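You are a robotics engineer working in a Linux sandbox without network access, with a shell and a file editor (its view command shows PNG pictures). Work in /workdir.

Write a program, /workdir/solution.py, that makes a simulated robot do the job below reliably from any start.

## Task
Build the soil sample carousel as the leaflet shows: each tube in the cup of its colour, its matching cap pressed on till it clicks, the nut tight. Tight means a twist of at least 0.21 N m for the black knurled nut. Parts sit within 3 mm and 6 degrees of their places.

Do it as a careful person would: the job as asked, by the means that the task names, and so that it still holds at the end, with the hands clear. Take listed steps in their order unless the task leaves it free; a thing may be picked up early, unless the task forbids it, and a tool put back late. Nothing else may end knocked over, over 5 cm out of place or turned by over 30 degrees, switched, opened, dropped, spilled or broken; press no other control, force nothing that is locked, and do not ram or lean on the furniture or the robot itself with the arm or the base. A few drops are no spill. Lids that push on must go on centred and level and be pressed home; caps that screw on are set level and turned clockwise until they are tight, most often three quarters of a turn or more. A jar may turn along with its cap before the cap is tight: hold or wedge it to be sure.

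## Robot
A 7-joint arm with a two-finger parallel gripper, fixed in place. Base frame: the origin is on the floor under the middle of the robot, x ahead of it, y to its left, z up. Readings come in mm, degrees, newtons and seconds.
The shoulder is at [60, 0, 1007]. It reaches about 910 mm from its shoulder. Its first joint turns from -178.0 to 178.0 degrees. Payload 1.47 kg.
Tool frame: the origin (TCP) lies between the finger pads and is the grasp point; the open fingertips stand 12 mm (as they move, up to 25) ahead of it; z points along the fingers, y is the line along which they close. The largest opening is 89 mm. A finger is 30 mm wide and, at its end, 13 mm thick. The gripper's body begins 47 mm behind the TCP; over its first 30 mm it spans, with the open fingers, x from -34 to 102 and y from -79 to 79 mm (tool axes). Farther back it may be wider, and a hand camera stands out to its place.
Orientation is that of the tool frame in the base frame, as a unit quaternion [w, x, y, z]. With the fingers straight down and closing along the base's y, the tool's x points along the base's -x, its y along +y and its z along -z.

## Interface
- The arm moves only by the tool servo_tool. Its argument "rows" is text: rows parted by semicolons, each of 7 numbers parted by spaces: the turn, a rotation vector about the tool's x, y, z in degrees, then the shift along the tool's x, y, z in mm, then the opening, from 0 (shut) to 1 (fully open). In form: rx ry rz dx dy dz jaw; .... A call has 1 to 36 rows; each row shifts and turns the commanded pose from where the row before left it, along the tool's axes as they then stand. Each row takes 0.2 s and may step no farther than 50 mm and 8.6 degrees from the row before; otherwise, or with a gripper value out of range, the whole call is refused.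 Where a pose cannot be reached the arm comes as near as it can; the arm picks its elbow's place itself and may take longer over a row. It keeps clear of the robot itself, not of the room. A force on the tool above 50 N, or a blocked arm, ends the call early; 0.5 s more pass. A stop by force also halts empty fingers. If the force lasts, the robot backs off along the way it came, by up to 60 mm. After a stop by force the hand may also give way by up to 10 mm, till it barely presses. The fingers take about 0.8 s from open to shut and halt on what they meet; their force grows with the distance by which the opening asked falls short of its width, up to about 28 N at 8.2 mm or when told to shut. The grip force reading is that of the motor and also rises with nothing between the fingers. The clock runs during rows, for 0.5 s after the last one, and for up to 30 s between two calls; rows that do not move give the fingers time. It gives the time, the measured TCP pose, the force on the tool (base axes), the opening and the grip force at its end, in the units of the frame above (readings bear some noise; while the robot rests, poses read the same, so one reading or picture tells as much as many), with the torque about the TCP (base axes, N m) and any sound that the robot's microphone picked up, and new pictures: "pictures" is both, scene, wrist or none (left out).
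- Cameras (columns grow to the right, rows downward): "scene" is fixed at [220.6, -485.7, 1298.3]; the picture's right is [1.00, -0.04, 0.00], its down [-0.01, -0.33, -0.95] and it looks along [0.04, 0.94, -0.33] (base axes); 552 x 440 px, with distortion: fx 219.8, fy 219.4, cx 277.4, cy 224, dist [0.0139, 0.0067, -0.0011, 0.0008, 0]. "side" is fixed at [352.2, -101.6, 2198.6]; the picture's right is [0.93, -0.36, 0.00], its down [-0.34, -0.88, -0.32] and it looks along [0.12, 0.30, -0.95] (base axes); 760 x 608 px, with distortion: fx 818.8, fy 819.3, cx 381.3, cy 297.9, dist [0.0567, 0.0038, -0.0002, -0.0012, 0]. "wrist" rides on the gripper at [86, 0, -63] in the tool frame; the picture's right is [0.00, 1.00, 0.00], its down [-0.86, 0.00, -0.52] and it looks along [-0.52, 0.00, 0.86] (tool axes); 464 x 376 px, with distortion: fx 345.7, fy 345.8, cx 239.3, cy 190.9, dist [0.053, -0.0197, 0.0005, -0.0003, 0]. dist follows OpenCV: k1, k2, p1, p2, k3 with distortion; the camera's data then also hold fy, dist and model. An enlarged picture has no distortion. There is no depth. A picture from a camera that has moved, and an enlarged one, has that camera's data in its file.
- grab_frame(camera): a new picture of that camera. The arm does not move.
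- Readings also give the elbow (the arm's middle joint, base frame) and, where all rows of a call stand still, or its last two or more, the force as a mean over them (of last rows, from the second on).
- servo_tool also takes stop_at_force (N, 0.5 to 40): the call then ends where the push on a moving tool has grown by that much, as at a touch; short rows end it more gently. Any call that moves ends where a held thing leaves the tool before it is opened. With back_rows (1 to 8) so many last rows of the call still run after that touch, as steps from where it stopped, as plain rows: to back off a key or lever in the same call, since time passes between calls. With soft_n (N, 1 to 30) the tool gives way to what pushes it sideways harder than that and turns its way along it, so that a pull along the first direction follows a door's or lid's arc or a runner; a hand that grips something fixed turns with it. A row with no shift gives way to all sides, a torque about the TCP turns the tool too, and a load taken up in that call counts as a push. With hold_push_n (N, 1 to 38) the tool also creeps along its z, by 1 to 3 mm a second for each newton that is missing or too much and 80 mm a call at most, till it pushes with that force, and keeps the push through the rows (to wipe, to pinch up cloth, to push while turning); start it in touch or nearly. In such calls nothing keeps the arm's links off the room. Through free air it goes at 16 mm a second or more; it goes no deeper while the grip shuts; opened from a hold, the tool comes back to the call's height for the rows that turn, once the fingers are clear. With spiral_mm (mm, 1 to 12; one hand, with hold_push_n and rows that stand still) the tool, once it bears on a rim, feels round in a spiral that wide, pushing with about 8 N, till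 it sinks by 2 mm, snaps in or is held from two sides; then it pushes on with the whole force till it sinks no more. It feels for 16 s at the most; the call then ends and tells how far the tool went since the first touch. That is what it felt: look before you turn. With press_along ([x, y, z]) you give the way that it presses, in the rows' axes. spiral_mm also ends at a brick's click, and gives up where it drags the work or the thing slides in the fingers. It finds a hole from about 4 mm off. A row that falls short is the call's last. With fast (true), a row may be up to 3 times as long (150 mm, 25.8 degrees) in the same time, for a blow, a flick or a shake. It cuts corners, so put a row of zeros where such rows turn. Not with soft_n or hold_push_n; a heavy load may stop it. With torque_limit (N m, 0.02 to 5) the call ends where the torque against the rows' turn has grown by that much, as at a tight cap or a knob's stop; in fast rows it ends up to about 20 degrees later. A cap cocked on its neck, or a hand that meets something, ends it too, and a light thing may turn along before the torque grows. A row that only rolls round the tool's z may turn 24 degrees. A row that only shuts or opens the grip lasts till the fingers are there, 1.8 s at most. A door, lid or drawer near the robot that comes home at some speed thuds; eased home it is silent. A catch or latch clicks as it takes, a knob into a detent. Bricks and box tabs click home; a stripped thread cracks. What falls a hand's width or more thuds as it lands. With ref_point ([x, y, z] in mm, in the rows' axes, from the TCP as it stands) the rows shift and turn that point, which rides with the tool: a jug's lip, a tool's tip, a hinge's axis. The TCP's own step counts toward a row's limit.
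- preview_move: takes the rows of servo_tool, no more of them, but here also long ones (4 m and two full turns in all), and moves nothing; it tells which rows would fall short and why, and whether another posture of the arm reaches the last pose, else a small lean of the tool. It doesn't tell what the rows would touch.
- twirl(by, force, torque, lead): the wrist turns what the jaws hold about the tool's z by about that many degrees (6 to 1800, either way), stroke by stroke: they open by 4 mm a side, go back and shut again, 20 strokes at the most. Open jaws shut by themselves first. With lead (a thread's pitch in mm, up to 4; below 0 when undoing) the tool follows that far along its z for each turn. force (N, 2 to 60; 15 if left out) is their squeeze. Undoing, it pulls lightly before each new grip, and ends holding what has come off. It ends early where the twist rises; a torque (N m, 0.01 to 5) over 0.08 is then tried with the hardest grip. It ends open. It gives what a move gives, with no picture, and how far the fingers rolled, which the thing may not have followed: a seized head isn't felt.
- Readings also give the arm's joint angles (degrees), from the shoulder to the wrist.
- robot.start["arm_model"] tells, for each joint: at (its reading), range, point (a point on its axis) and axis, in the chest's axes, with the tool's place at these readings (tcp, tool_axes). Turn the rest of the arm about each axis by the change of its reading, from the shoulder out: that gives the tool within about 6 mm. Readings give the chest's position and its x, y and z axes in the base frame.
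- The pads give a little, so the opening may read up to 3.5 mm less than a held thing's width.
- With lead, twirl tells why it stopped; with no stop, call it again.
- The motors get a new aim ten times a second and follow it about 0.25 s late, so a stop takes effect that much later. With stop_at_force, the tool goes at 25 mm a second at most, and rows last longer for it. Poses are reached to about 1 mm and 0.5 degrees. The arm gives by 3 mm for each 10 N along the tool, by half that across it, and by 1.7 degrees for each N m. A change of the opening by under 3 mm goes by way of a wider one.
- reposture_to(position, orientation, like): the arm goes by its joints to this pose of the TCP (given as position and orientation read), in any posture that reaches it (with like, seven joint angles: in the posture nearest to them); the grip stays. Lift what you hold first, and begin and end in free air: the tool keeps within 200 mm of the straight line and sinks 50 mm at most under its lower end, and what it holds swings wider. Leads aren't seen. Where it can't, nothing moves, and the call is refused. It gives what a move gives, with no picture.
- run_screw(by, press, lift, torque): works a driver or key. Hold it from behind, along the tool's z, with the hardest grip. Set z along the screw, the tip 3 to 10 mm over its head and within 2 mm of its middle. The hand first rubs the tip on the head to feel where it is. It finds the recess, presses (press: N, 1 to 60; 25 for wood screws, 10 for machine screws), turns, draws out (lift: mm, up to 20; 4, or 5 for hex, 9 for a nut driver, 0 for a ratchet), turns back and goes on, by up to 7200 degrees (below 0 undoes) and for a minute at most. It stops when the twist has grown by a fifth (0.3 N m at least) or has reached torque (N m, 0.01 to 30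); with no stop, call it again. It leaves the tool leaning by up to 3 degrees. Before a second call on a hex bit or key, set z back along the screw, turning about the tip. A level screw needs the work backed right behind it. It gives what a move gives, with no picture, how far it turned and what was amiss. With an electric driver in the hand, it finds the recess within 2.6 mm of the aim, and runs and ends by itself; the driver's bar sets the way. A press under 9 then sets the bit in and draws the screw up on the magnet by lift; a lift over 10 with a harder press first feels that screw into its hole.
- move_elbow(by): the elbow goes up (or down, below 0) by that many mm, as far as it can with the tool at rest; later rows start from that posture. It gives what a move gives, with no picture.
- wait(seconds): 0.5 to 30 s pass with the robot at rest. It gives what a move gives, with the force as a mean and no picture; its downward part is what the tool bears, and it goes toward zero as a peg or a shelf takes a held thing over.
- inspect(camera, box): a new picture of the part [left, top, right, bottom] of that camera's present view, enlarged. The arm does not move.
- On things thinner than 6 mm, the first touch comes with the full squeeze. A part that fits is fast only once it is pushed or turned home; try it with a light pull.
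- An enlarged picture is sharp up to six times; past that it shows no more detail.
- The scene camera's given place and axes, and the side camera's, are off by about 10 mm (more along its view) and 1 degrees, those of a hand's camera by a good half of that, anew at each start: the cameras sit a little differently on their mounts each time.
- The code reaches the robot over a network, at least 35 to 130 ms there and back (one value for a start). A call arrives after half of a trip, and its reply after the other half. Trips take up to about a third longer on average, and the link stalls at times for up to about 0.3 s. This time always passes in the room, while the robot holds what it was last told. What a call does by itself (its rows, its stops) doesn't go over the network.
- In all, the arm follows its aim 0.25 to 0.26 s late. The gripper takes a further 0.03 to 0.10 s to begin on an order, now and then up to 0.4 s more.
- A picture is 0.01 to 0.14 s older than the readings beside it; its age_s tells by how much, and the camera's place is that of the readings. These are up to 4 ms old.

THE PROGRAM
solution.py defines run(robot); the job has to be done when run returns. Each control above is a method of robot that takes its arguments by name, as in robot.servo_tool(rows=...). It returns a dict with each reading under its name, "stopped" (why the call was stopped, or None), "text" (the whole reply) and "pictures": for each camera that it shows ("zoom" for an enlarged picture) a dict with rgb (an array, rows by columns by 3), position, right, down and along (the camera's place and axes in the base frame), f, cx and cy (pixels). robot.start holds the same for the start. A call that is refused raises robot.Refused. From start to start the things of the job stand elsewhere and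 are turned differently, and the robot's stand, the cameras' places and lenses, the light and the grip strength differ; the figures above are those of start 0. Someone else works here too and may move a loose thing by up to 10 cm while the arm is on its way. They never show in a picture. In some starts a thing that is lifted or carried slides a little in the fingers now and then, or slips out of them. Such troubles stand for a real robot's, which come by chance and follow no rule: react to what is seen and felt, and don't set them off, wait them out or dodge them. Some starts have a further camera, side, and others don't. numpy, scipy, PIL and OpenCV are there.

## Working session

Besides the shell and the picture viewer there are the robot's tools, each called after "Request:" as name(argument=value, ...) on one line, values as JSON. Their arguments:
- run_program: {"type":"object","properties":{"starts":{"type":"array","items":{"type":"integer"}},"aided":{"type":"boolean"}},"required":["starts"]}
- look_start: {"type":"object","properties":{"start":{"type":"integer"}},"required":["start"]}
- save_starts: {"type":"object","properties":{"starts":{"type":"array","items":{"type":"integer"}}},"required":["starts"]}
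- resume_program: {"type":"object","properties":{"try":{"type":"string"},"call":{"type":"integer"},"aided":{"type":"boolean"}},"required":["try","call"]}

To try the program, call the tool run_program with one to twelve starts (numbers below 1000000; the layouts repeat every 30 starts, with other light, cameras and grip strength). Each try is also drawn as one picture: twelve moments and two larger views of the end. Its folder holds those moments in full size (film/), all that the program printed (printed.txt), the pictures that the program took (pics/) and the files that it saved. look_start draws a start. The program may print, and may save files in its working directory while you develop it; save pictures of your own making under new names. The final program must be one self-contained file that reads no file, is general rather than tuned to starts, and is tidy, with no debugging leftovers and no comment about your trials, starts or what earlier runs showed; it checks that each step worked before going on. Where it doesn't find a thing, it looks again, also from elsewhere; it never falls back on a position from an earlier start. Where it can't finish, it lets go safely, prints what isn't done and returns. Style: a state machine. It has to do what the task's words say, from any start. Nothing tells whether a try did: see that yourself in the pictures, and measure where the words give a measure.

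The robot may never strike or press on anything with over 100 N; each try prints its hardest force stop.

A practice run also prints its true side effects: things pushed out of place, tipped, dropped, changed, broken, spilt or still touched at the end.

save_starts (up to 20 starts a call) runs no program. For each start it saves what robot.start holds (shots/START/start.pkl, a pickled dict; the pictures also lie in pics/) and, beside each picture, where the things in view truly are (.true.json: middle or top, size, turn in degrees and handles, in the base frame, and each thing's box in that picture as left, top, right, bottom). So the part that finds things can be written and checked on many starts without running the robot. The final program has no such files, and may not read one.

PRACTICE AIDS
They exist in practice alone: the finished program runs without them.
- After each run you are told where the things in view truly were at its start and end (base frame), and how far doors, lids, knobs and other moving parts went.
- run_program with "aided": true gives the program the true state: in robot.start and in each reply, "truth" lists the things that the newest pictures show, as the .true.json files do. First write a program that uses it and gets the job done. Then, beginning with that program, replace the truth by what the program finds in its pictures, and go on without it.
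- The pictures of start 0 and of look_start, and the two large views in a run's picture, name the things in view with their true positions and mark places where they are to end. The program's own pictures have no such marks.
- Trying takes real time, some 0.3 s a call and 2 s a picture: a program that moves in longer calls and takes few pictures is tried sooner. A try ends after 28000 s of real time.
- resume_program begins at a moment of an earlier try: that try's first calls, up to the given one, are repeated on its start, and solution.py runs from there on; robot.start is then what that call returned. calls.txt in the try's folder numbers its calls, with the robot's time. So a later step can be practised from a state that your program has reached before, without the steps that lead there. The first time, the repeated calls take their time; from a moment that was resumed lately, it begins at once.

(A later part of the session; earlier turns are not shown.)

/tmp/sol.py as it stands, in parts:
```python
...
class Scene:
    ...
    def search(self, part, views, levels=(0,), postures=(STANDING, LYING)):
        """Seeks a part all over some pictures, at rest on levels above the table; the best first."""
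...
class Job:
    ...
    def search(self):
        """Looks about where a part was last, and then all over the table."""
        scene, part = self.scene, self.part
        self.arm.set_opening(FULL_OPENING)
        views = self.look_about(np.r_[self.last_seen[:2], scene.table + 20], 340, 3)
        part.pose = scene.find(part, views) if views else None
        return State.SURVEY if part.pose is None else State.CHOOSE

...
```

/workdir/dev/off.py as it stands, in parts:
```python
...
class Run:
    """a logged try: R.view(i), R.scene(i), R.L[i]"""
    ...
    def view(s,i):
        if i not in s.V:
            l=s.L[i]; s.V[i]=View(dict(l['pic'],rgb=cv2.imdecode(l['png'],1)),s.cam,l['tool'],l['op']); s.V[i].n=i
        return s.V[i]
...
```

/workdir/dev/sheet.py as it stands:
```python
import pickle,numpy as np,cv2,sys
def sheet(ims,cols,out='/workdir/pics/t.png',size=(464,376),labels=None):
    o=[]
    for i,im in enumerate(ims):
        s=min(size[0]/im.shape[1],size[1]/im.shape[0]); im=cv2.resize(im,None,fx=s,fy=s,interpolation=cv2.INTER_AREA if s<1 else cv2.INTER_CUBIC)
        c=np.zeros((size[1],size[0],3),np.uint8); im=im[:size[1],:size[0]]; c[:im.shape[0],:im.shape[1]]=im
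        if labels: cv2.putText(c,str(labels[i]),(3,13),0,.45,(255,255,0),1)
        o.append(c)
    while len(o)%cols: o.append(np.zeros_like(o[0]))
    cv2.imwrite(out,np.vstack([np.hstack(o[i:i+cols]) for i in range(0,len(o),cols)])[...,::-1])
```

Request:
run_program(starts=[1,2,3,4,5,6,7,8,9,10,11,12], aided=true)

```text
start 1: the program ran to its end; ended at 1010 s after 565 calls; force stops 0; side effects: none; picture: runs/015_start1/film.png
truly, at the start (base frame, mm): brass collar middle [442.0, 269.0, 744.0], turned 173.0 degrees; white cup plate middle [229.0, 636.0, 762.0], turned -80.0 degrees; grey guide plate middle [583.0, 295.0, 761.0], turned 134.0 degrees; orange star keeper middle [607.0, 47.0, 750.0], turned 19.0 degrees; red sample tube middle [216.0, 457.0, 777.0], turned 53.0 degrees; yellow sample tube middle [477.0, 415.0, 777.0], turned -152.0 degrees; green sample tube middle [238.0, 388.0, 777.0], turned -179.0 degrees; blue sample tube middle [324.0, 279.0, 777.0], turned -9.0 degrees; purple sample tube middle [316.0, 475.0, 777.0], turned 52.0 degrees; red tube cap middle [391.0, 234.0, 747.0], turned -94.0 degrees; yellow tube cap middle [449.0, 160.0, 747.0], turned -8.0 degrees; green tube cap middle [519.0, 117.0, 747.0], turned -100.0 degrees; blue tube cap middle [381.0, 521.0, 747.0], turned -158.0 degrees; purple tube cap middle [240.0, 295.0, 747.0], turned -88.0 degrees; black knurled nut middle [662.0, 144.0, 750.0], turned 111.0 degrees
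truly, at the end (base frame, mm): brass collar middle [396.0, 368.0, 796.0], turned 176.0 degrees; white cup plate middle [396.0, 368.0, 823.0], turned -44.0 degrees; grey guide plate middle [396.0, 368.0, 866.0], turned -44.0 degrees; orange star keeper middle [393.0, 365.0, 897.0], turned -45.0 degrees; red sample tube middle [365.0, 335.0, 842.0], turned -48.0 degrees; yellow sample tube middle [418.0, 327.0, 842.0], turned 118.0 degrees; green sample tube middle [441.0, 376.0, 842.0], turned 140.0 degrees; blue sample tube middle [402.0, 414.0, 842.0], turned -88.0 degrees; purple sample tube middle [355.0, 387.0, 842.0], turned 93.0 degrees; red tube cap middle [365.0, 335.0, 879.0], turned 76.0 degrees; yellow tube cap middle [418.0, 327.0, 879.0], turned 42.0 degrees; green tube cap middle [441.0, 376.0, 879.0], turned 57.0 degrees; blue tube cap middle [402.0, 414.0, 879.0], turned -179.0 degrees; purple tube cap middle [355.0, 387.0, 879.0], turned 103.0 degrees; black knurled nut middle [396.0, 368.0, 917.0], turned 121.0 degrees; carousel leaflet middle [632.0, 595.0, 873.0], turned -55.0 degrees
set_down: the spot is not free
check: the blue tube does not sit in its place
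The carousel is built.

start 2: the program ran to its end; ended at 1109 s after 769 calls; force stops 0; side effects: none; picture: runs/015_start2/film.png
truly, at the start (base frame, mm): brass collar middle [599.0, 186.0, 744.0], turned -72.0 degrees; white cup plate middle [368.0, 629.0, 762.0], turned -69.0 degrees; grey guide plate middle [708.0, 275.0, 761.0], turned 54.0 degrees; orange star keeper middle [770.0, 64.0, 750.0], turned 77.0 degrees; red sample tube middle [486.0, 347.0, 783.0], turned 166.0 degrees; yellow sample tube middle [612.0, 388.0, 783.0], turned 27.0 degrees; green sample tube middle [330.0, 475.0, 777.0], turned 75.0 degrees; blue sample tube middle [221.0, 700.0, 777.0], turned 165.0 degrees; purple sample tube middle [375.0, 286.0, 777.0], turned 23.0 degrees; red tube cap middle [426.0, 227.0, 747.0], turned -141.0 degrees; yellow tube cap middle [541.0, 156.0, 747.0], turned 50.0 degrees; green tube cap middle [557.0, 236.0, 747.0], turned -96.0 degrees; blue tube cap middle [660.0, 122.0, 747.0], turned -43.0 degrees; purple tube cap middle [457.0, 459.0, 747.0], turned -132.0 degrees; black knurled nut middle [561.0, 498.0, 750.0], turned -60.0 degrees
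truly, at the end (base frame, mm): brass collar middle [599.0, 186.0, 744.0], turned -72.0 degrees; white cup plate middle [368.0, 629.0, 762.0], turned -69.0 degrees; grey guide plate middle [708.0, 275.0, 761.0], turned 54.0 degrees; orange star keeper middle [770.0, 64.0, 750.0], turned 77.0 degrees; red sample tube middle [647.0, 44.0, 777.0], turned -66.0 degrees; yellow sample tube middle [612.0, 388.0, 783.0], turned 27.0 degrees; green sample tube middle [330.0, 475.0, 777.0], turned 75.0 degrees; blue sample tube middle [221.0, 700.0, 777.0], turned 165.0 degrees; purple sample tube middle [375.0, 286.0, 777.0], turned 23.0 degrees; red tube cap middle [423.0, 195.0, 747.0], turned -139.0 degrees; yellow tube cap middle [541.0, 156.0, 747.0], turned 50.0 degrees; green tube cap middle [557.0, 236.0, 747.0], turned -96.0 degrees; blue tube cap middle [660.0, 122.0, 747.0], turned -43.0 degrees; purple tube cap middle [440.0, 468.0, 747.0], turned -152.0 degrees; black knurled nut middle [561.0, 498.0, 750.0], turned -60.0 degrees
approach: the yellow tube is not where it was
survey: there is no clear way
grasp: the red tube slipped out of the fingers
set_down: the spot is not free
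carry: the red tube slipped out of the fingers
approach: the yellow tube is not where it was
approach: the yellow tube is not where it was
approach: the yellow tube is not where it was
approach: the yellow tube is not where it was
approach: the yellow tube is not where it was
giving up: not everything can be found
Not done: collar, cup plate, guide plate, yellow tube, green tube, blue tube, purple tube, red tube, yellow cap, green cap, blue cap, purple cap, red cap, star, nut

start 3: the program ran to its end; ended at 771 s after 321 calls; force stops 0; side effects: sc collar is still touched; picture: runs/015_start3/film.png
truly, at the start (base frame, mm): brass collar middle [374.0, 349.0, 744.0], turned -162.0 degrees; white cup plate middle [388.0, 552.0, 762.0], turned -40.0 degrees; grey guide plate middle [678.0, 334.0, 761.0], turned 167.0 degrees; orange star keeper middle [725.0, 99.0, 750.0], turned 57.0 degrees; red sample tube middle [469.0, 354.0, 783.0], turned 36.0 degrees; yellow sample tube middle [350.0, 672.0, 777.0], turned 2.0 degrees; green sample tube middle [276.0, 680.0, 777.0], turned 83.0 degrees; blue sample tube middle [330.0, 463.0, 777.0], turned -122.0 degrees; purple sample tube middle [301.0, 619.0, 777.0], turned -106.0 degrees; red tube cap middle [525.0, 240.0, 747.0], turned 38.0 degrees; yellow tube cap middle [443.0, 246.0, 747.0], turned -161.0 degrees; green tube cap middle [825.0, 271.0, 747.0], turned 26.0 degrees; blue tube cap middle [559.0, 107.0, 747.0], turned 15.0 degrees; purple tube cap middle [642.0, 181.0, 747.0], turned 7.0 degrees; black knurled nut middle [526.0, 512.0, 750.0], turned 160.0 degrees
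truly, at the end (base frame, mm): brass collar middle [504.0, 406.0, 932.0], turned 164.0 degrees; white cup plate middle [388.0, 552.0, 762.0], turned -40.0 degrees; grey guide plate middle [678.0, 334.0, 761.0], turned 167.0 degrees; orange star keeper middle [725.0, 99.0, 750.0], turned 57.0 degrees; red sample tube middle [440.0, 276.0, 777.0], turned 125.0 degrees; yellow sample tube middle [350.0, 672.0, 777.0], turned 2.0 degrees; green sample tube middle [276.0, 680.0, 777.0], turned 83.0 degrees; blue sample tube middle [330.0, 463.0, 777.0], turned -122.0 degrees; purple sample tube middle [301.0, 619.0, 777.0], turned -106.0 degrees; red tube cap middle [525.0, 240.0, 747.0], turned 38.0 degrees; yellow tube cap middle [443.0, 246.0, 747.0], turned -161.0 degrees; green tube cap middle [825.0, 271.0, 747.0], turned 26.0 degrees; blue tube cap middle [559.0, 107.0, 747.0], turned 15.0 degrees; purple tube cap middle [642.0, 181.0, 747.0], turned 7.0 degrees; black knurled nut middle [502.0, 403.0, 917.0], turned 70.0 degrees; carousel leaflet middle [661.0, 647.0, 873.0], turned -43.0 degrees
set_down: the spot is not free
insert: the collar stops 75 mm short of its place
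insert: the collar stops 74 mm short of its place
insert: the collar stops 73 mm short of its place
insert: the collar stops 75 mm short of its place
insert: the collar stops 75 mm short of its place
insert: the collar stops 74 mm short of its place
insert: the collar stops 74 mm short of its place
insert: the collar stops 74 mm short of its place
insert: the collar stops 74 mm short of its place
giving up: too much has gone wrong
Not done: collar, cup plate, guide plate, yellow tube, green tube, blue tube, purple tube, red tube, yellow cap, green cap, blue cap, purple cap, red cap, star

start 4: the program ran to its end; ended at 1007 s after 547 calls; force stops 0; side effects: none; picture: runs/015_start4/film.png
truly, at the start (base frame, mm): brass collar middle [632.0, 77.0, 744.0], turned 159.0 degrees; white cup plate middle [402.0, 618.0, 762.0], turned 124.0 degrees; grey guide plate middle [639.0, 378.0, 761.0], turned 98.0 degrees; orange star keeper middle [686.0, 171.0, 750.0], turned -40.0 degrees; red sample tube middle [14.0, 648.0, 777.0], turned 1.0 degrees; yellow sample tube middle [359.0, 478.0, 777.0], turned -76.0 degrees; green sample tube middle [104.0, 685.0, 777.0], turned -64.0 degrees; blue sample tube middle [228.0, 595.0, 777.0], turned 22.0 degrees; purple sample tube middle [327.0, 785.0, 777.0], turned 81.0 degrees; red tube cap middle [345.0, 339.0, 747.0], turned -130.0 degrees; yellow tube cap middle [558.0, 225.0, 747.0], turned -44.0 degrees; green tube cap middle [789.0, 230.0, 747.0], turned -155.0 degrees; blue tube cap middle [256.0, 531.0, 747.0], turned -56.0 degrees; purple tube cap middle [432.0, 300.0, 747.0], turned 24.0 degrees; black knurled nut middle [468.0, 222.0, 750.0], turned -44.0 degrees
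truly, at the end (base frame, mm): brass collar middle [467.0, 439.0, 796.0], turned -126.0 degrees; white cup plate middle [467.0, 439.0, 823.0], turned -46.0 degrees; grey guide plate middle [467.0, 439.0, 866.0], turned -47.0 degrees; orange star keeper middle [464.0, 435.0, 897.0], turned -45.0 degrees; red sample tube middle [433.0, 407.0, 842.0], turned -99.0 degrees; yellow sample tube middle [486.0, 398.0, 842.0], turned 41.0 degrees; green sample tube middle [512.0, 444.0, 842.0], turned -95.0 degrees; blue sample tube middle [476.0, 483.0, 842.0], turned -38.0 degrees; purple sample tube middle [427.0, 460.0, 842.0], turned 2.0 degrees; red tube cap middle [433.0, 407.0, 879.0], turned 48.0 degrees; yellow tube cap middle [486.0, 398.0, 879.0], turned -15.0 degrees; green tube cap middle [512.0, 444.0, 879.0], turned 64.0 degrees; blue tube cap middle [475.0, 483.0, 879.0], turned -146.0 degrees; purple tube cap middle [427.0, 460.0, 879.0], turned -95.0 degrees; black knurled nut middle [467.0, 438.0, 917.0], turned -44.0 degrees; carousel leaflet middle [750.0, 558.0, 873.0], turned -46.0 degrees
The carousel is built.

start 5: the program ran to its end; ended at 531 s after 287 calls; force stops 0; side effects: sc cap4 is still touched; picture: runs/015_start5/film.png
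truly, at the start (base frame, mm): brass collar middle [576.0, 269.0, 744.0], turned -5.0 degrees; white cup plate middle [312.0, 681.0, 762.0], turned 142.0 degrees; grey guide plate middle [634.0, 397.0, 761.0], turned -66.0 degrees; orange star keeper middle [759.0, 213.0, 750.0], turned 122.0 degrees; red sample tube middle [353.0, 367.0, 777.0], turned 104.0 degrees; yellow sample tube middle [531.0, 311.0, 777.0], turned -5.0 degrees; green sample tube middle [283.0, 392.0, 777.0], turned -167.0 degrees; blue sample tube middle [172.0, 766.0, 777.0], turned 152.0 degrees; purple sample tube middle [79.0, 576.0, 777.0], turned 31.0 degrees; red tube cap middle [430.0, 618.0, 747.0], turned 80.0 degrees; yellow tube cap middle [525.0, 589.0, 747.0], turned 45.0 degrees; green tube cap middle [646.0, 133.0, 747.0], turned -93.0 degrees; blue tube cap middle [554.0, 181.0, 747.0], turned -7.0 degrees; purple tube cap middle [319.0, 432.0, 747.0], turned -147.0 degrees; black knurled nut middle [328.0, 528.0, 750.0], turned 76.0 degrees
truly, at the end (base frame, mm): brass collar middle [576.0, 269.0, 744.0], turned -5.0 degrees; white cup plate middle [255.0, 645.0, 762.0], turned -136.0 degrees; grey guide plate middle [634.0, 397.0, 761.0], turned -66.0 degrees; orange star keeper middle [759.0, 213.0, 750.0], turned 122.0 degrees; red sample tube middle [353.0, 367.0, 777.0], turned 104.0 degrees; yellow sample tube middle [531.0, 311.0, 777.0], turned -5.0 degrees; green sample tube middle [283.0, 392.0, 777.0], turned -167.0 degrees; blue sample tube middle [172.0, 766.0, 777.0], turned 152.0 degrees; purple sample tube middle [84.0, 574.0, 778.0], turned 36.0 degrees; red tube cap middle [430.0, 618.0, 747.0], turned 80.0 degrees; yellow tube cap middle [448.0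, 308.0, 747.0], turned -105.0 degrees; green tube cap middle [646.0, 133.0, 747.0], turned -93.0 degrees; blue tube cap middle [554.0, 181.0, 747.0], turned -7.0 degrees; purple tube cap middle [86.0, 573.0, 829.0], turned -68.0 degrees; black knurled nut middle [280.0, 517.0, 750.0], turned -45.0 degrees
set_down: the spot is not free
carry: there is no clear way
carry: there is no clear way
set_down: the spot is not free
insert: the purple cap stops -73 mm short of its place
align: the purple cap does not show well between the fingers
set_down: the spot is not free
insert: the purple cap stops -79 mm short of its place
insert: the purple cap stops -79 mm short of its place
set_down: the spot is not free
insert: the purple cap stops -54 mm short of its place
insert: the purple cap stops -53 mm short of its place
giving up: too much has gone wrong
Not done: collar, cup plate, guide plate, yellow tube, green tube, blue tube, purple tube, red tube, yellow cap, green cap, blue cap, purple cap, red cap, star, nut

start 6: the program ran to its end; ended at 1009 s after 473 calls; force stops 1, the hardest at 50 N; side effects: sc tube4 on the floor; sc collar is still touched; sc knob is still touched; picture: runs/015_start6/film.png
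truly, at the start (base frame, mm): brass collar middle [623.0, 17.0, 744.0], turned -58.0 degrees; white cup plate middle [316.0, 510.0, 762.0], turned -46.0 degrees; grey guide plate middle [621.0, 287.0, 761.0], turned -51.0 degrees; orange star keeper middle [660.0, 112.0, 750.0], turned -60.0 degrees; red sample tube middle [348.0, 329.0, 753.0], turned -134.0 degrees; yellow sample tube middle [454.0, 521.0, 777.0], turned 29.0 degrees; green sample tube middle [363.0, 383.0, 777.0], turned 75.0 degrees; blue sample tube middle [351.0, 660.0, 777.0], turned -61.0 degrees; purple sample tube middle [413.0, 298.0, 777.0], turned 147.0 degrees; red tube cap middle [515.0, 113.0, 747.0], turned 13.0 degrees; yellow tube cap middle [459.0, 228.0, 747.0], turned 51.0 degrees; green tube cap middle [734.0, 191.0, 747.0], turned 95.0 degrees; blue tube cap middle [377.0, 243.0, 747.0], turned -7.0 degrees; purple tube cap middle [514.0, 248.0, 747.0], turned -48.0 degrees; black knurled nut middle [505.0, 473.0, 750.0], turned 149.0 degrees
truly, at the end (base frame, mm): brass collar middle [469.0, 370.0, 932.0], turned 4.0 degrees; white cup plate middle [316.0, 510.0, 762.0], turned -46.0 degrees; grey guide plate middle [621.0, 287.0, 761.0], turned -51.0 degrees; orange star keeper middle [660.0, 112.0, 750.0], turned -60.0 degrees; red sample tube middle [327.0, 309.0, 777.0], turned 20.0 degrees; yellow sample tube middle [454.0, 521.0, 777.0], turned 29.0 degrees; green sample tube middle [667.0, 289.0, 777.0], turned -95.0 degrees; blue sample tube middle [351.0, 660.0, 777.0], turned -61.0 degrees; purple sample tube middle [228.0, 344.0, 13.0], turned 126.0 degrees; red tube cap middle [515.0, 113.0, 747.0], turned 13.0 degrees; yellow tube cap middle [459.0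, 228.0, 747.0], turned 51.0 degrees; green tube cap middle [734.0, 191.0, 747.0], turned 95.0 degrees; blue tube cap middle [377.0, 243.0, 747.0], turned -7.0 degrees; purple tube cap middle [536.0, 188.0, 747.0], turned -149.0 degrees; black knurled nut middle [467.0, 368.0, 917.0], turned -125.0 degrees; carousel leaflet middle [697.0, 550.0, 873.0], turned -29.0 degrees
set_down: the spot is not free
check: the green tube does not sit in its place
set_down: the spot is not free
align: the purple tube slipped out of the fingers
approach: the red tube is not where it was
set_down: the spot is not free
insert: the collar stops 74 mm short of its place
insert: the collar stops 73 mm short of its place
insert: the collar stops 73 mm short of its place
insert: the collar stops 74 mm short of its place
insert: the collar stops 73 mm short of its place
insert: the collar stops 73 mm short of its place
insert: the collar stops 74 mm short of its place
insert: the collar stops 73 mm short of its place
insert: the collar stops 73 mm short of its place
giving up: too much has gone wrong
Not done: collar, cup plate, guide plate, yellow tube, green tube, blue tube, purple tube, red tube, yellow cap, green cap, blue cap, purple cap, red cap, star

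start 7: the program ran to its end; ended at 1061 s after 567 calls; force stops 0; side effects: none; picture: runs/015_start7/film.png
truly, at the start (base frame, mm): brass collar middle [492.0, 252.0, 744.0], turned -105.0 degrees; white cup plate middle [338.0, 608.0, 762.0], turned -109.0 degrees; grey guide plate middle [597.0, 309.0, 761.0], turned 138.0 degrees; orange star keeper middle [653.0, 115.0, 750.0], turned 31.0 degrees; red sample tube middle [182.0, 690.0, 777.0], turned -22.0 degrees; yellow sample tube middle [356.0, 254.0, 777.0], turned -69.0 degrees; green sample tube middle [205.0, 544.0, 777.0], turned -18.0 degrees; blue sample tube middle [323.0, 313.0, 777.0], turned 111.0 degrees; purple sample tube middle [306.0, 415.0, 777.0], turned 57.0 degrees; red tube cap middle [572.0, 437.0, 747.0], turned -115.0 degrees; yellow tube cap middle [422.0, 231.0, 747.0], turned 133.0 degrees; green tube cap middle [760.0, 245.0, 747.0], turned 153.0 degrees; blue tube cap middle [448.0, 294.0, 747.0], turned 61.0 degrees; purple tube cap middle [465.0, 156.0, 747.0], turned 96.0 degrees; black knurled nut middle [517.0, 120.0, 750.0], turned 32.0 degrees
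truly, at the end (base frame, mm): brass collar middle [431.0, 403.0, 796.0], turned -80.0 degrees; white cup plate middle [432.0, 403.0, 823.0], turned -45.0 degrees; grey guide plate middle [432.0, 403.0, 866.0], turned -45.0 degrees; orange star keeper middle [429.0, 400.0, 897.0], turned -45.0 degrees; red sample tube middle [399.0, 370.0, 842.0], turned -110.0 degrees; yellow sample tube middle [453.0, 362.0, 842.0], turned -38.0 degrees; green sample tube middle [477.0, 411.0, 842.0], turned -47.0 degrees; blue sample tube middle [438.0, 448.0, 842.0], turned 4.0 degrees; purple sample tube middle [391.0, 424.0, 842.0], turned 31.0 degrees; red tube cap middle [399.0, 370.0, 879.0], turned -86.0 degrees; yellow tube cap middle [453.0, 362.0, 879.0], turned 131.0 degrees; green tube cap middle [477.0, 411.0, 879.0], turned 1.0 degrees; blue tube cap middle [438.0, 448.0, 879.0], turned 63.0 degrees; purple tube cap middle [391.0, 425.0, 879.0], turned -34.0 degrees; black knurled nut middle [431.0, 403.0, 917.0], turned 59.0 degrees; carousel leaflet middle [628.0, 646.0, 873.0], turned -50.0 degrees
grasp: the fingers did not close on the yellow cap
The carousel is built.

start 8: the program ran to its end; ended at 1210 s after 666 calls; force stops 0; side effects: none; picture: runs/015_start8/film.png
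truly, at the start (base frame, mm): brass collar middle [646.0, 70.0, 744.0], turned 34.0 degrees; white cup plate middle [444.0, 432.0, 762.0], turned 47.0 degrees; grey guide plate middle [713.0, 256.0, 761.0], turned 133.0 degrees; orange star keeper middle [810.0, 28.0, 750.0], turned -28.0 degrees; red sample tube middle [551.0, 251.0, 783.0], turned 133.0 degrees; yellow sample tube middle [332.0, 390.0, 777.0], turned 12.0 degrees; green sample tube middle [294.0, 469.0, 777.0], turned -94.0 degrees; blue sample tube middle [604.0, 351.0, 777.0], turned -6.0 degrees; purple sample tube middle [428.0, 269.0, 753.0], turned -124.0 degrees; red tube cap middle [352.0, 233.0, 747.0], turned -110.0 degrees; yellow tube cap middle [598.0, 21.0, 747.0], turned -141.0 degrees; green tube cap middle [547.0, 59.0, 747.0], turned -69.0 degrees; blue tube cap middle [465.0, 168.0, 747.0], turned -40.0 degrees; purple tube cap middle [652.0, 166.0, 747.0], turned 107.0 degrees; black knurled nut middle [628.0, -21.0, 750.0], turned 138.0 degrees
truly, at the end (base frame, mm): brass collar middle [537.0, 297.0, 796.0], turned 77.0 degrees; white cup plate middle [538.0, 297.0, 823.0], turned -43.0 degrees; grey guide plate middle [538.0, 297.0, 866.0], turned -43.0 degrees; orange star keeper middle [535.0, 294.0, 897.0], turned -45.0 degrees; red sample tube middle [506.0, 264.0, 842.0], turned -56.0 degrees; yellow sample tube middle [560.0, 258.0, 842.0], turned 113.0 degrees; green sample tube middle [583.0, 306.0, 842.0], turned 98.0 degrees; blue sample tube middle [543.0, 343.0, 842.0], turned 138.0 degrees; purple sample tube middle [496.0, 316.0, 842.0], turned 147.0 degrees; red tube cap middle [506.0, 264.0, 879.0], turned 152.0 degrees; yellow tube cap middle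 [560.0, 258.0, 879.0], turned -91.0 degrees; green tube cap middle [583.0, 306.0, 879.0], turned 71.0 degrees; blue tube cap middle [543.0, 343.0, 879.0], turned 11.0 degrees; purple tube cap middle [496.0, 316.0, 879.0], turned -141.0 degrees; black knurled nut middle [537.0, 297.0, 917.0], turned 156.0 degrees; carousel leaflet middle [701.0, 550.0, 873.0], turned -42.0 degrees
set_down: the spot is not free
check: the blue tube does not sit in its place
set_down: the spot is not free
carry: there is no clear way
carry: there is no clear way
The carousel is built.

start 9: the program ran to its end; ended at 727 s after 266 calls; force stops 0; side effects: none; picture: runs/015_start9/film.png
truly, at the start (base frame, mm): brass collar middle [534.0, 283.0, 744.0], turned 17.0 degrees; white cup plate middle [418.0, 564.0, 762.0], turned -71.0 degrees; grey guide plate middle [700.0, 290.0, 761.0], turned -37.0 degrees; orange star keeper middle [826.0, 181.0, 750.0], turned -90.0 degrees; red sample tube middle [221.0, 487.0, 777.0], turned 50.0 degrees; yellow sample tube middle [598.0, 336.0, 783.0], turned -126.0 degrees; green sample tube middle [268.0, 644.0, 777.0], turned 163.0 degrees; blue sample tube middle [386.0, 316.0, 777.0], turned 117.0 degrees; purple sample tube middle [467.0, 273.0, 777.0], turned -93.0 degrees; red tube cap middle [510.0, 212.0, 747.0], turned -19.0 degrees; yellow tube cap middle [467.0, 441.0, 747.0], turned -145.0 degrees; green tube cap middle [748.0, 21.0, 747.0], turned 91.0 degrees; blue tube cap middle [436.0, 354.0, 747.0], turned 4.0 degrees; purple tube cap middle [663.0, 169.0, 747.0], turned -132.0 degrees; black knurled nut middle [600.0, 146.0, 750.0], turned -107.0 degrees
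truly, at the end (base frame, mm): brass collar middle [572.0, 403.0, 796.0], turned 11.0 degrees; white cup plate middle [573.0, 403.0, 823.0], turned -42.0 degrees; grey guide plate middle [700.0, 290.0, 761.0], turned -37.0 degrees; orange star keeper middle [826.0, 181.0, 750.0], turned -90.0 degrees; red sample tube middle [221.0, 487.0, 777.0], turned 50.0 degrees; yellow sample tube middle [594.0, 229.0, 777.0], turned 174.0 degrees; green sample tube middle [268.0, 644.0, 777.0], turned 163.0 degrees; blue sample tube middle [386.0, 316.0, 777.0], turned 117.0 degrees; purple sample tube middle [467.0, 273.0, 777.0], turned -93.0 degrees; red tube cap middle [510.0, 212.0, 747.0], turned -19.0 degrees; yellow tube cap middle [594.0, 229.0, 814.0], turned -125.0 degrees; green tube cap middle [748.0, 21.0, 747.0], turned 91.0 degrees; blue tube cap middle [436.0, 354.0, 747.0], turned 4.0 degrees; purple tube cap middle [663.0, 169.0, 747.0], turned -132.0 degrees; black knurled nut middle [600.0, 146.0, 750.0], turned -107.0 degrees; carousel leaflet middle [827.0, 578.0, 873.0], turned -36.0 degrees
set_down: the spot is not free
check: the yellow cap does not sit in its place
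choose: the guide plate cannot be taken where it is
choose: the guide plate cannot be taken where it is
choose: the guide plate cannot be taken where it is
choose: the guide plate cannot be taken where it is
choose: the guide plate cannot be taken where it is
choose: the guide plate cannot be taken where it is
choose: the guide plate cannot be taken where it is
choose: the guide plate cannot be taken where it is
choose: the guide plate cannot be taken where it is
giving up: too much has gone wrong
Not done: guide plate, yellow tube, green tube, blue tube, purple tube, red tube, yellow cap, green cap, blue cap, purple cap, red cap, star, nut

start 10: the program ran to its end; ended at 932 s after 508 calls; force stops 0; side effects: none; picture: runs/015_start10/film.png
truly, at the start (base frame, mm): brass collar middle [408.0, 321.0, 744.0], turned -154.0 degrees; white cup plate middle [345.0, 642.0, 762.0], turned 170.0 degrees; grey guide plate middle [630.0, 289.0, 761.0], turned -125.0 degrees; orange star keeper middle [781.0, 79.0, 750.0], turned -48.0 degrees; red sample tube middle [110.0, 622.0, 777.0], turned -142.0 degrees; yellow sample tube middle [200.0, 460.0, 777.0], turned -139.0 degrees; green sample tube middle [134.0, 526.0, 777.0], turned -107.0 degrees; blue sample tube middle [488.0, 529.0, 777.0], turned -153.0 degrees; purple sample tube middle [404.0, 473.0, 777.0], turned -23.0 degrees; red tube cap middle [492.0, 241.0, 747.0], turned -59.0 degrees; yellow tube cap middle [527.0, 182.0, 747.0], turned -97.0 degrees; green tube cap middle [675.0, 112.0, 747.0], turned -71.0 degrees; blue tube cap middle [328.0, 316.0, 747.0], turned 54.0 degrees; purple tube cap middle [465.0, 584.0, 747.0], turned -134.0 degrees; black knurled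 nut middle [697.0, 184.0, 750.0], turned 108.0 degrees
truly, at the end (base frame, mm): brass collar middle [502.0, 403.0, 796.0], turned 170.0 degrees; white cup plate middle [502.0, 403.0, 823.0], turned -44.0 degrees; grey guide plate middle [502.0, 403.0, 866.0], turned -44.0 degrees; orange star keeper middle [499.0, 400.0, 897.0], turned -45.0 degrees; red sample tube middle [470.0, 369.0, 842.0], turned 120.0 degrees; yellow sample tube middle [524.0, 363.0, 842.0], turned -18.0 degrees; green sample tube middle [548.0, 411.0, 842.0], turned -135.0 degrees; blue sample tube middle [508.0, 448.0, 842.0], turned -151.0 degrees; purple sample tube middle [461.0, 422.0, 842.0], turned -1.0 degrees; red tube cap middle [470.0, 369.0, 879.0], turned 123.0 degrees; yellow tube cap middle [524.0, 363.0, 879.0], turned -47.0 degrees; green tube cap middle [548.0, 411.0, 879.0], turned 80.0 degrees; blue tube cap middle [508.0, 448.0, 879.0], turned -7.0 degrees; purple tube cap middle [461.0, 422.0, 879.0], turned -153.0 degrees; black knurled nut middle [502.0, 403.0, 917.0], turned 96.0 degrees; carousel leaflet middle [737.0, 615.0, 873.0], turned -32.0 degrees
The carousel is built.

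start 11: the program ran to its end; ended at 352 s after 235 calls; force stops 0; side effects: sc tube3 is still touched; picture: runs/015_start11/film.png
truly, at the start (base frame, mm): brass collar middle [741.0, -102.0, 744.0], turned -53.0 degrees; white cup plate middle [667.0, 125.0, 762.0], turned -88.0 degrees; grey guide plate middle [671.0, -253.0, 761.0], turned -88.0 degrees; orange star keeper middle [598.0, -435.0, 750.0], turned 17.0 degrees; red sample tube middle [570.0, 20.0, 777.0], turned -58.0 degrees; yellow sample tube middle [669.0, 283.0, 777.0], turned -92.0 degrees; green sample tube middle [758.0, 248.0, 777.0], turned -22.0 degrees; blue sample tube middle [709.0, -194.0, 758.0], turned -158.0 degrees; purple sample tube middle [596.0, -46.0, 783.0], turned -21.0 degrees; red tube cap middle [482.0, -427.0, 747.0], turned -48.0 degrees; yellow tube cap middle [478.0, -232.0, 747.0], turned -179.0 degrees; green tube cap middle [562.0, -264.0, 747.0], turned 83.0 degrees; blue tube cap middle [739.0, -14.0, 747.0], turned -153.0 degrees; purple tube cap middle [471.0, -25.0, 747.0], turned -68.0 degrees; black knurled nut middle [537.0, -144.0, 750.0], turned -86.0 degrees
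truly, at the end (base frame, mm): brass collar middle [741.0, -102.0, 744.0], turned -53.0 degrees; white cup plate middle [667.0, 125.0, 762.0], turned -88.0 degrees; grey guide plate middle [671.0, -253.0, 761.0], turned -88.0 degrees; orange star keeper middle [598.0, -435.0, 750.0], turned 17.0 degrees; red sample tube middle [496.0, -17.0, 753.0], turned 72.0 degrees; yellow sample tube middle [669.0, 283.0, 777.0], turned -92.0 degrees; green sample tube middle [758.0, 248.0, 777.0], turned -22.0 degrees; blue sample tube middle [543.0, 220.0, 894.0], turned 115.0 degrees; purple sample tube middle [629.0, 25.0, 753.0], turned 116.0 degrees; red tube cap middle [482.0, -427.0, 747.0], turned -48.0 degrees; yellow tube cap middle [478.0, -232.0, 747.0], turned -179.0 degrees; green tube cap middle [562.0, -264.0, 747.0], turned 83.0 degrees; blue tube cap middle [739.0, -14.0, 747.0], turned -153.0 degrees; purple tube cap middle [468.0, -38.0, 747.0], turned -71.0 degrees; black knurled nut middle [537.0, -144.0, 750.0], turned -86.0 degrees; scrap tray middle [675.0, 605.0, 755.0], turned -90.0 degrees
set_down: the spot is not free
align: the purple tube slipped out of the fingers
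approach: the red tube is not where it was
set_down: the spot is not free
carry: there is no clear way
carry: there is no clear way
set_down: the spot is not free
carry: there is no clear way
carry: there is no clear way
set_down: the spot is not free
carry: there is no clear way
carry: there is no clear way
giving up: too much has gone wrong
Not done: collar, cup plate, guide plate, yellow tube, green tube, blue tube, purple tube, red tube, yellow cap, green cap, blue cap, purple cap, red cap, star, nut

start 12: the program ran to its end; ended at 1127 s after 608 calls; force stops 0; side effects: none; picture: runs/015_start12/film.png
truly, at the start (base frame, mm): brass collar middle [430.0, 630.0, 744.0], turned 28.0 degrees; white cup plate middle [293.0, 588.0, 762.0], turned 141.0 degrees; grey guide plate middle [585.0, 363.0, 761.0], turned -33.0 degrees; orange star keeper middle [711.0, 234.0, 750.0], turned 85.0 degrees; red sample tube middle [-11.0, 705.0, 777.0], turned 152.0 degrees; yellow sample tube middle [379.0, 510.0, 783.0], turned 45.0 degrees; green sample tube middle [341.0, 715.0, 777.0], turned -149.0 degrees; blue sample tube middle [347.0, 304.0, 777.0], turned -108.0 degrees; purple sample tube middle [47.0, 688.0, 777.0], turned 0.0 degrees; red tube cap middle [512.0, 270.0, 747.0], turned -57.0 degrees; yellow tube cap middle [433.0, 254.0, 747.0], turned -171.0 degrees; green tube cap middle [446.0, 344.0, 747.0], turned -45.0 degrees; blue tube cap middle [139.0, 504.0, 747.0], turned -31.0 degrees; purple tube cap middle [600.0, 165.0, 747.0], turned 97.0 degrees; black knurled nut middle [320.0, 382.0, 750.0], turned 47.0 degrees
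truly, at the end (base frame, mm): brass collar middle [432.0, 474.0, 796.0], turned -67.0 degrees; white cup plate middle [432.0, 474.0, 823.0], turned -44.0 degrees; grey guide plate middle [432.0, 474.0, 866.0], turned -44.0 degrees; orange star keeper middle [428.0, 471.0, 897.0], turned -45.0 degrees; red sample tube middle [400.0, 440.0, 842.0], turned -180.0 degrees; yellow sample tube middle [454.0, 433.0, 842.0], turned -18.0 degrees; green sample tube middle [477.0, 482.0, 842.0], turned 100.0 degrees; blue sample tube middle [438.0, 519.0, 842.0], turned 160.0 degrees; purple sample tube middle [391.0, 494.0, 842.0], turned -19.0 degrees; red tube cap middle [400.0, 440.0, 879.0], turned 124.0 degrees; yellow tube cap middle [454.0, 433.0, 879.0], turned -134.0 degrees; green tube cap middle [477.0, 482.0, 879.0], turned 82.0 degrees; blue tube cap middle [438.0, 519.0, 879.0], turned -93.0 degrees; purple tube cap middle [391.0, 494.0, 879.0], turned -146.0 degrees; black knurled nut middle [431.0, 474.0, 917.0], turned -7.0 degrees; carousel leaflet middle [630.0, 692.0, 873.0], turned -45.0 degrees
grasp: the fingers did not close on the cup plate
set_down: the spot is not free
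The carousel is built.
```

```bash
cd /workdir && cat > dev/an.sh <<'EOF'
#!/bin/sh
# an.sh RUNPREFIX [context]: anomalies of the traces
for d in $(ls -d /workdir/runs/$1* | sort -V); do echo "== $(basename $d) $(tail -1 $d/trace.txt)"; grep -E -B${2:-0} '!!|PRESS|STOP|HEARD|Traceback|missing \[.[a-z]' $d/trace.txt | grep -v -e 'STOP twirl the twist' -e '^--' | sed -e 's/  */ /g' -e 's/ cpu[0-9.]*//' -e 's/stopped in row [0-9]*: //' | cut -c1-${3:-150}; done
EOF
chmod +x dev/an.sh; for n in 1 4 7 10 12; do dev/an.sh 015_start$n 1 | awk -v n=$n '/^==/{p=($2=="015_start" n)} p'; done; grep -h -E 'calibrate|cal views|take_stock' runs/015_start*/trace.txt | cut -c1-150 | sed 's/  */ /g' | paste - - - | cut -c1-220 | head -20
```

```text
== 015_start1 real 1235 cpu 114
 hold ok=True e0.99 c0.93 d[-0.12, 0.0, -0.15] rot[0.0, 0.2, 0.0] err [0.2, -0.2, -0.2] tilt 0
 209 c150 v41 set_down blue tube !! Trouble('the spot is not free')
 fitted blue tube e0.38 c0.08 n350 off [0.2, 0.4, 0.3]
 236 c171 v43 check blue tube !! Trouble('the blue tube does not sit in its place')
 314 c223 v52 align collar 
 PRESS at left 52.4 7 ['spiral_mm'] went [-0.5, 0.1, -56.0]: it sank and bears again, or is held from two sides; 
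 twirl 890.0 [396.2, 368.2, 939.0] [0.0, 0.01, 0.0]
== 015_start4 real 1166 cpu 104
 281 c192 v46 align cup plate 
 PRESS at left 42.0 7 ['spiral_mm'] went [-0.5, -0.4, -45.7]: it sank and bears again, or is held from two sides; 
 twirl 900.0 [466.3, 438.0, 939.5] [0.02, -0.02, 0.0]
== 015_start7 real 1193 cpu 105
 340 c225 v51 align guide plate 
 PRESS at left 60.9 7 ['spiral_mm'] went [-1.0, -1.3, -60.5]: it sank and bears again, or is held from two sides; 
 556 c353 v68 approach yellow cap 
 564 c357 v69 grasp yellow cap op 0.0 f15 !! Trouble('the fingers did not close on the yellow cap')
 694 c432 v78 align green cap 
 PRESS at left 7.0 12 ['spiral_mm'] went [0.3, 1.0, -8.4]: it sank and bears again, or is held from two sides; 
 twirl 900.0 [431.3, 402.9, 940.4] [0.0, 0.01, 0.01]
== 015_start10 real 1117 cpu 98
 twirl 900.0 [501.9, 402.9, 937.2] [0.02, 0.01, -0.03]
== 015_start12 real 1285 cpu 120
 324 c208 v47 align collar 
 PRESS at left 53.6 7 ['spiral_mm'] went [0.0, -0.7, -57.0]: it sank and bears again, or is held from two sides; 
 349 c221 v49 approach cup plate 
 358 c225 v50 grasp cup plate op 0.1 f20 !! Trouble('the fingers did not close on the cup plate')
 hold ok=True e0.95 c0.87 d[0.01, 0.01, -0.03] rot[-0.0, 0.1, 0.0] err [-0.1, 0.3, -0.8] tilt 0
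 680 c422 v75 set_down red tube !! Trouble('the spot is not free')
 838 c523 v88 align purple cap 
 PRESS at left 7.3 12 ['spiral_mm'] went [1.0, -0.5, -9.5]: it sank and bears again, or is held from two sides; 
 twirl 990.0 [431.5, 473.7, 937.7] [-0.01, -0.01, 0.01]
 cal views 12 e0.94 mark 7.2	 151 c132 v32 calibrate cpu5.8 base [396.06, 367.72, 739.94] -45.04 mount [85.02, -0.67, -62.67]	 151 c132 v40 take_stock cpu68.2 missing [] clutter 0
 cal views 14 e0.93 mark 4.8	 155 c132 v32 calibrate cpu8.8 base [502.19, 402.99, 739.72] -45.13 mount [81.92, -2.58, -69.06]	 155 c132 v40 take_stock cpu62.6 missing [] clutter 827
 cal views 13 e0.88 mark 4.0	 150 c132 v32 calibrate cpu6.6 base [639.93, -69.91, 740.17] -90.03 mount [86.19, 4.54, -55.31]	 150 c132 v40 take_stock cpu66.6 missing [] clutter 0
 cal views 14 e0.92 mark 6.0	 154 c132 v32 calibrate cpu8.3 base [431.27, 473.8, 739.56] -45.09 mount [90.23, -7.98, -67.88]	 154 c132 v40 take_stock cpu68.1 missing [] clutter 0
 cal views 14 e0.93 mark 6.6	 145 c132 v32 calibrate cpu6.2 base [537.41, 367.56, 740.03] -45.09 mount [75.3, 1.65, -49.99]	 145 c132 v40 take_stock cpu80.3 missing ['yellow tube'] clutter 2463
 269 c228 v70 take_stock cpu69.9 missing [] clutter 254	 433 c348 v106 take_stock yellow tube cpu89.7 missing ['yellow tube'] clutter 4356	 596 c464 v141 take_stock yellow tube cpu65.1 missing [] clutter 110
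 913 c666 v186 take_stock yellow tube cpu69.1 missing [] clutter 910	 cal views 14 e0.87 mark 3.5	 155 c132 v32 calibrate cpu8.1 base [502.07, 403.06, 740.08] -45.06 mount [77.45, 1.26, -57.18]
 155 c132 v40 take_stock cpu88.5 missing [] clutter 328	 cal views 14 e0.91 mark 4.0	 146 c132 v32 calibrate cpu7.4 base [466.69, 438.4, 739.77] -45.12 mount [88.18, 3.34, -69.69]
 146 c132 v40 take_stock cpu66.2 missing [] clutter 0	 cal views 14 e0.92 mark 4.1	 147 c132 v32 calibrate cpu7.5 base [431.39, 473.73, 739.54] -44.75 mount [86.92, -1.95, -67.39]
 147 c132 v40 take_stock cpu62.3 missing [] clutter 0	 cal views 14 e0.94 mark 6.4	 148 c132 v32 calibrate cpu6.9 base [466.71, 367.71, 739.76] -45.04 mount [81.8, 4.32, -63.94]
 148 c132 v40 take_stock cpu65.1 missing [] clutter 0	 cal views 13 e0.89 mark 4.2	 158 c132 v32 calibrate cpu8.2 base [431.44, 402.98, 739.77] -44.87 mount [83.8, 2.43, -56.43]
 158 c132 v40 take_stock cpu61.4 missing [] clutter 0	 cal views 13 e0.88 mark 3.5	 142 c132 v32 calibrate cpu5.8 base [537.43, 297.04, 739.83] -45.01 mount [82.66, 2.96, -59.22]
 142 c132 v40 take_stock cpu66.5 missing [] clutter 22	 cal views 13 e0.83 mark 2.2	 151 c132 v32 calibrate cpu6.7 base [572.76, 403.15, 739.45] -45.13 mount [80.37, -1.0, -57.11]
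 151 c132 v40 take_stock cpu74.1 missing [] clutter 20		
```

```bash
cd /workdir && sed -n 4,14p runs/015_start1/trace.txt | cut -c1-170; sed -n 143,151p runs/015_start1/calls.txt | cut -c1-260; grep -h -B5 'spot is not free' runs/015_start{2,3,5,6,8,9,11,12}/trace.txt | grep -E 'choose' | sed 's/  */ /g' | cut -c1-140
```

```text
 151 c132 v40 take_stock             cpu68.2 missing [] clutter 0
 151 c132 v40 choose    blue tube   cpu4.3 pick [324.0, 279.0, 817.0, 0.0, 0.0] m11.2 spot [160.0, 404.0] slant 0 h0
       sight e0.95 c0.98 n171 mark9.0 moved [0.1, 0.2, 0.0] lean 0 err [0.2, 0.2, 0.4] 0
 187 c138 v40 approach  blue tube   cpu0.2 
 197 c143 v41 grasp     blue tube   cpu0.0 op 25.8 f20
       hold ok=True e0.99 c0.93 d[-0.12, 0.0, -0.15] rot[0.0, 0.2, 0.0] err [0.2, -0.2, -0.2] tilt 0
 209 c150 v41 set_down  blue tube   cpu0.3  !! Trouble('the spot is not free')
 210 c151 v42 recover   blue tube   cpu0.0 
 215 c153 v42 carry     blue tube   cpu0.1 
       hold ok=True e0.96 c0.89 d[0.06, -0.07, -0.16] rot[-0.0, 0.1, -0.0] err [-0.0, -0.0, -0.1] tilt 0
       fitted guide plate e0.18 c0.00 n189 off [-0.1, -0.0, -0.3]
143 196.6 s servo_tool
144 199.4 s servo_tool
145 200.5 s reposture_to
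146 202.2 s servo_tool
147 203.2 s wait
148 203.4 s inspect
149 204.3 s servo_tool
150 208.7 s servo_tool
151 209.8 s servo_tool
 712 c512 v147 choose red tube cpu5.0 pick [482.0, 347.0, 823.0, 10.0, 20.0] m10.8 spot [376.0, 364.0] slant 0 h200
 227 c153 v42 choose nut cpu3.7 pick [525.0, 511.0, 770.0, 230.0, -10.0] m9.8 spot [264.0, 508.0] slant 0 h140
 147 c132 v40 choose cup plate cpu2.6 pick [311.0, 679.0, 792.0, 250.0, -10.0] m12.7 spot [216.0, 596.0] slant 0 h0
 313 c202 v47 choose purple cap cpu4.9 pick [318.0, 430.0, 770.0, 240.0, 20.0] m10.3 spot [192.0, 524.0] slant 0 h190
 148 c132 v40 choose green tube cpu4.9 pick [363.0, 383.0, 817.0, 0.0, 0.0] m12.4 spot [264.0, 388.0] slant 0 h0
 251 c186 v49 choose purple tube cpu3.8 pick [412.0, 298.0, 817.0, 90.0, 0.0] m12.3 spot [264.0, 388.0] slant 0 h0
 356 c253 v60 choose nut cpu4.6 pick [504.0, 472.0, 769.0, 250.0, -10.0] m3.3 spot [256.0, 388.0] slant 0 h0
 207 c152 v42 choose blue tube cpu3.5 pick [604.0, 351.0, 817.0, 150.0, 0.0] m13.5 spot [320.0, 308.0] slant 0 h0
 289 c208 v51 choose purple tube cpu2.6 pick [400.0, 288.0, 771.0, 326.0, 27.0] m8.8 spot [192.0, 484.0] slant -90 h260
 218 c152 v42 choose yellow cap cpu32.6 pick [467.0, 441.0, 766.0, 320.0, 0.0] m12.8 spot [400.0, 428.0] slant 0 h0
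 150 c132 v40 choose purple tube cpu4.1 pick [594.0, -44.0, 822.0, 340.0, 20.0] m8.7 spot [504.0, 60.0] slant 0 h150
 280 c195 v50 choose blue tube cpu2.3 pick [707.0, -163.0, 775.0, 273.0, 10.0] m7.6 spot [520.0, 84.0] slant -90 h190
 649 c404 v74 choose red tube cpu0.6 pick [-11.0, 703.0, 817.0, 250.0, -10.0] m13.2 spot [88.0, 620.0] slant 0 h0
```

```bash
cd /workdir/dev && cat > t1.py <<'EOF'
from off import *
ims=[];lab=[]
import re
for n in (1,2,3,5,6,8,9,11,12):
    R=Run('015_start%d'%n)
    for l in open(R.dir+'/trace.txt'):
        if 'spot is not free' in l:
            i=int(re.search(r' v(\d+)',l).group(1)); ims.append(R.view(i).rgb); lab.append('%d v%d'%(n,i)); break
sheet(ims,3,size=(400,324),labels=lab)
EOF
python3 t1.py
```

```text
(no output)
```

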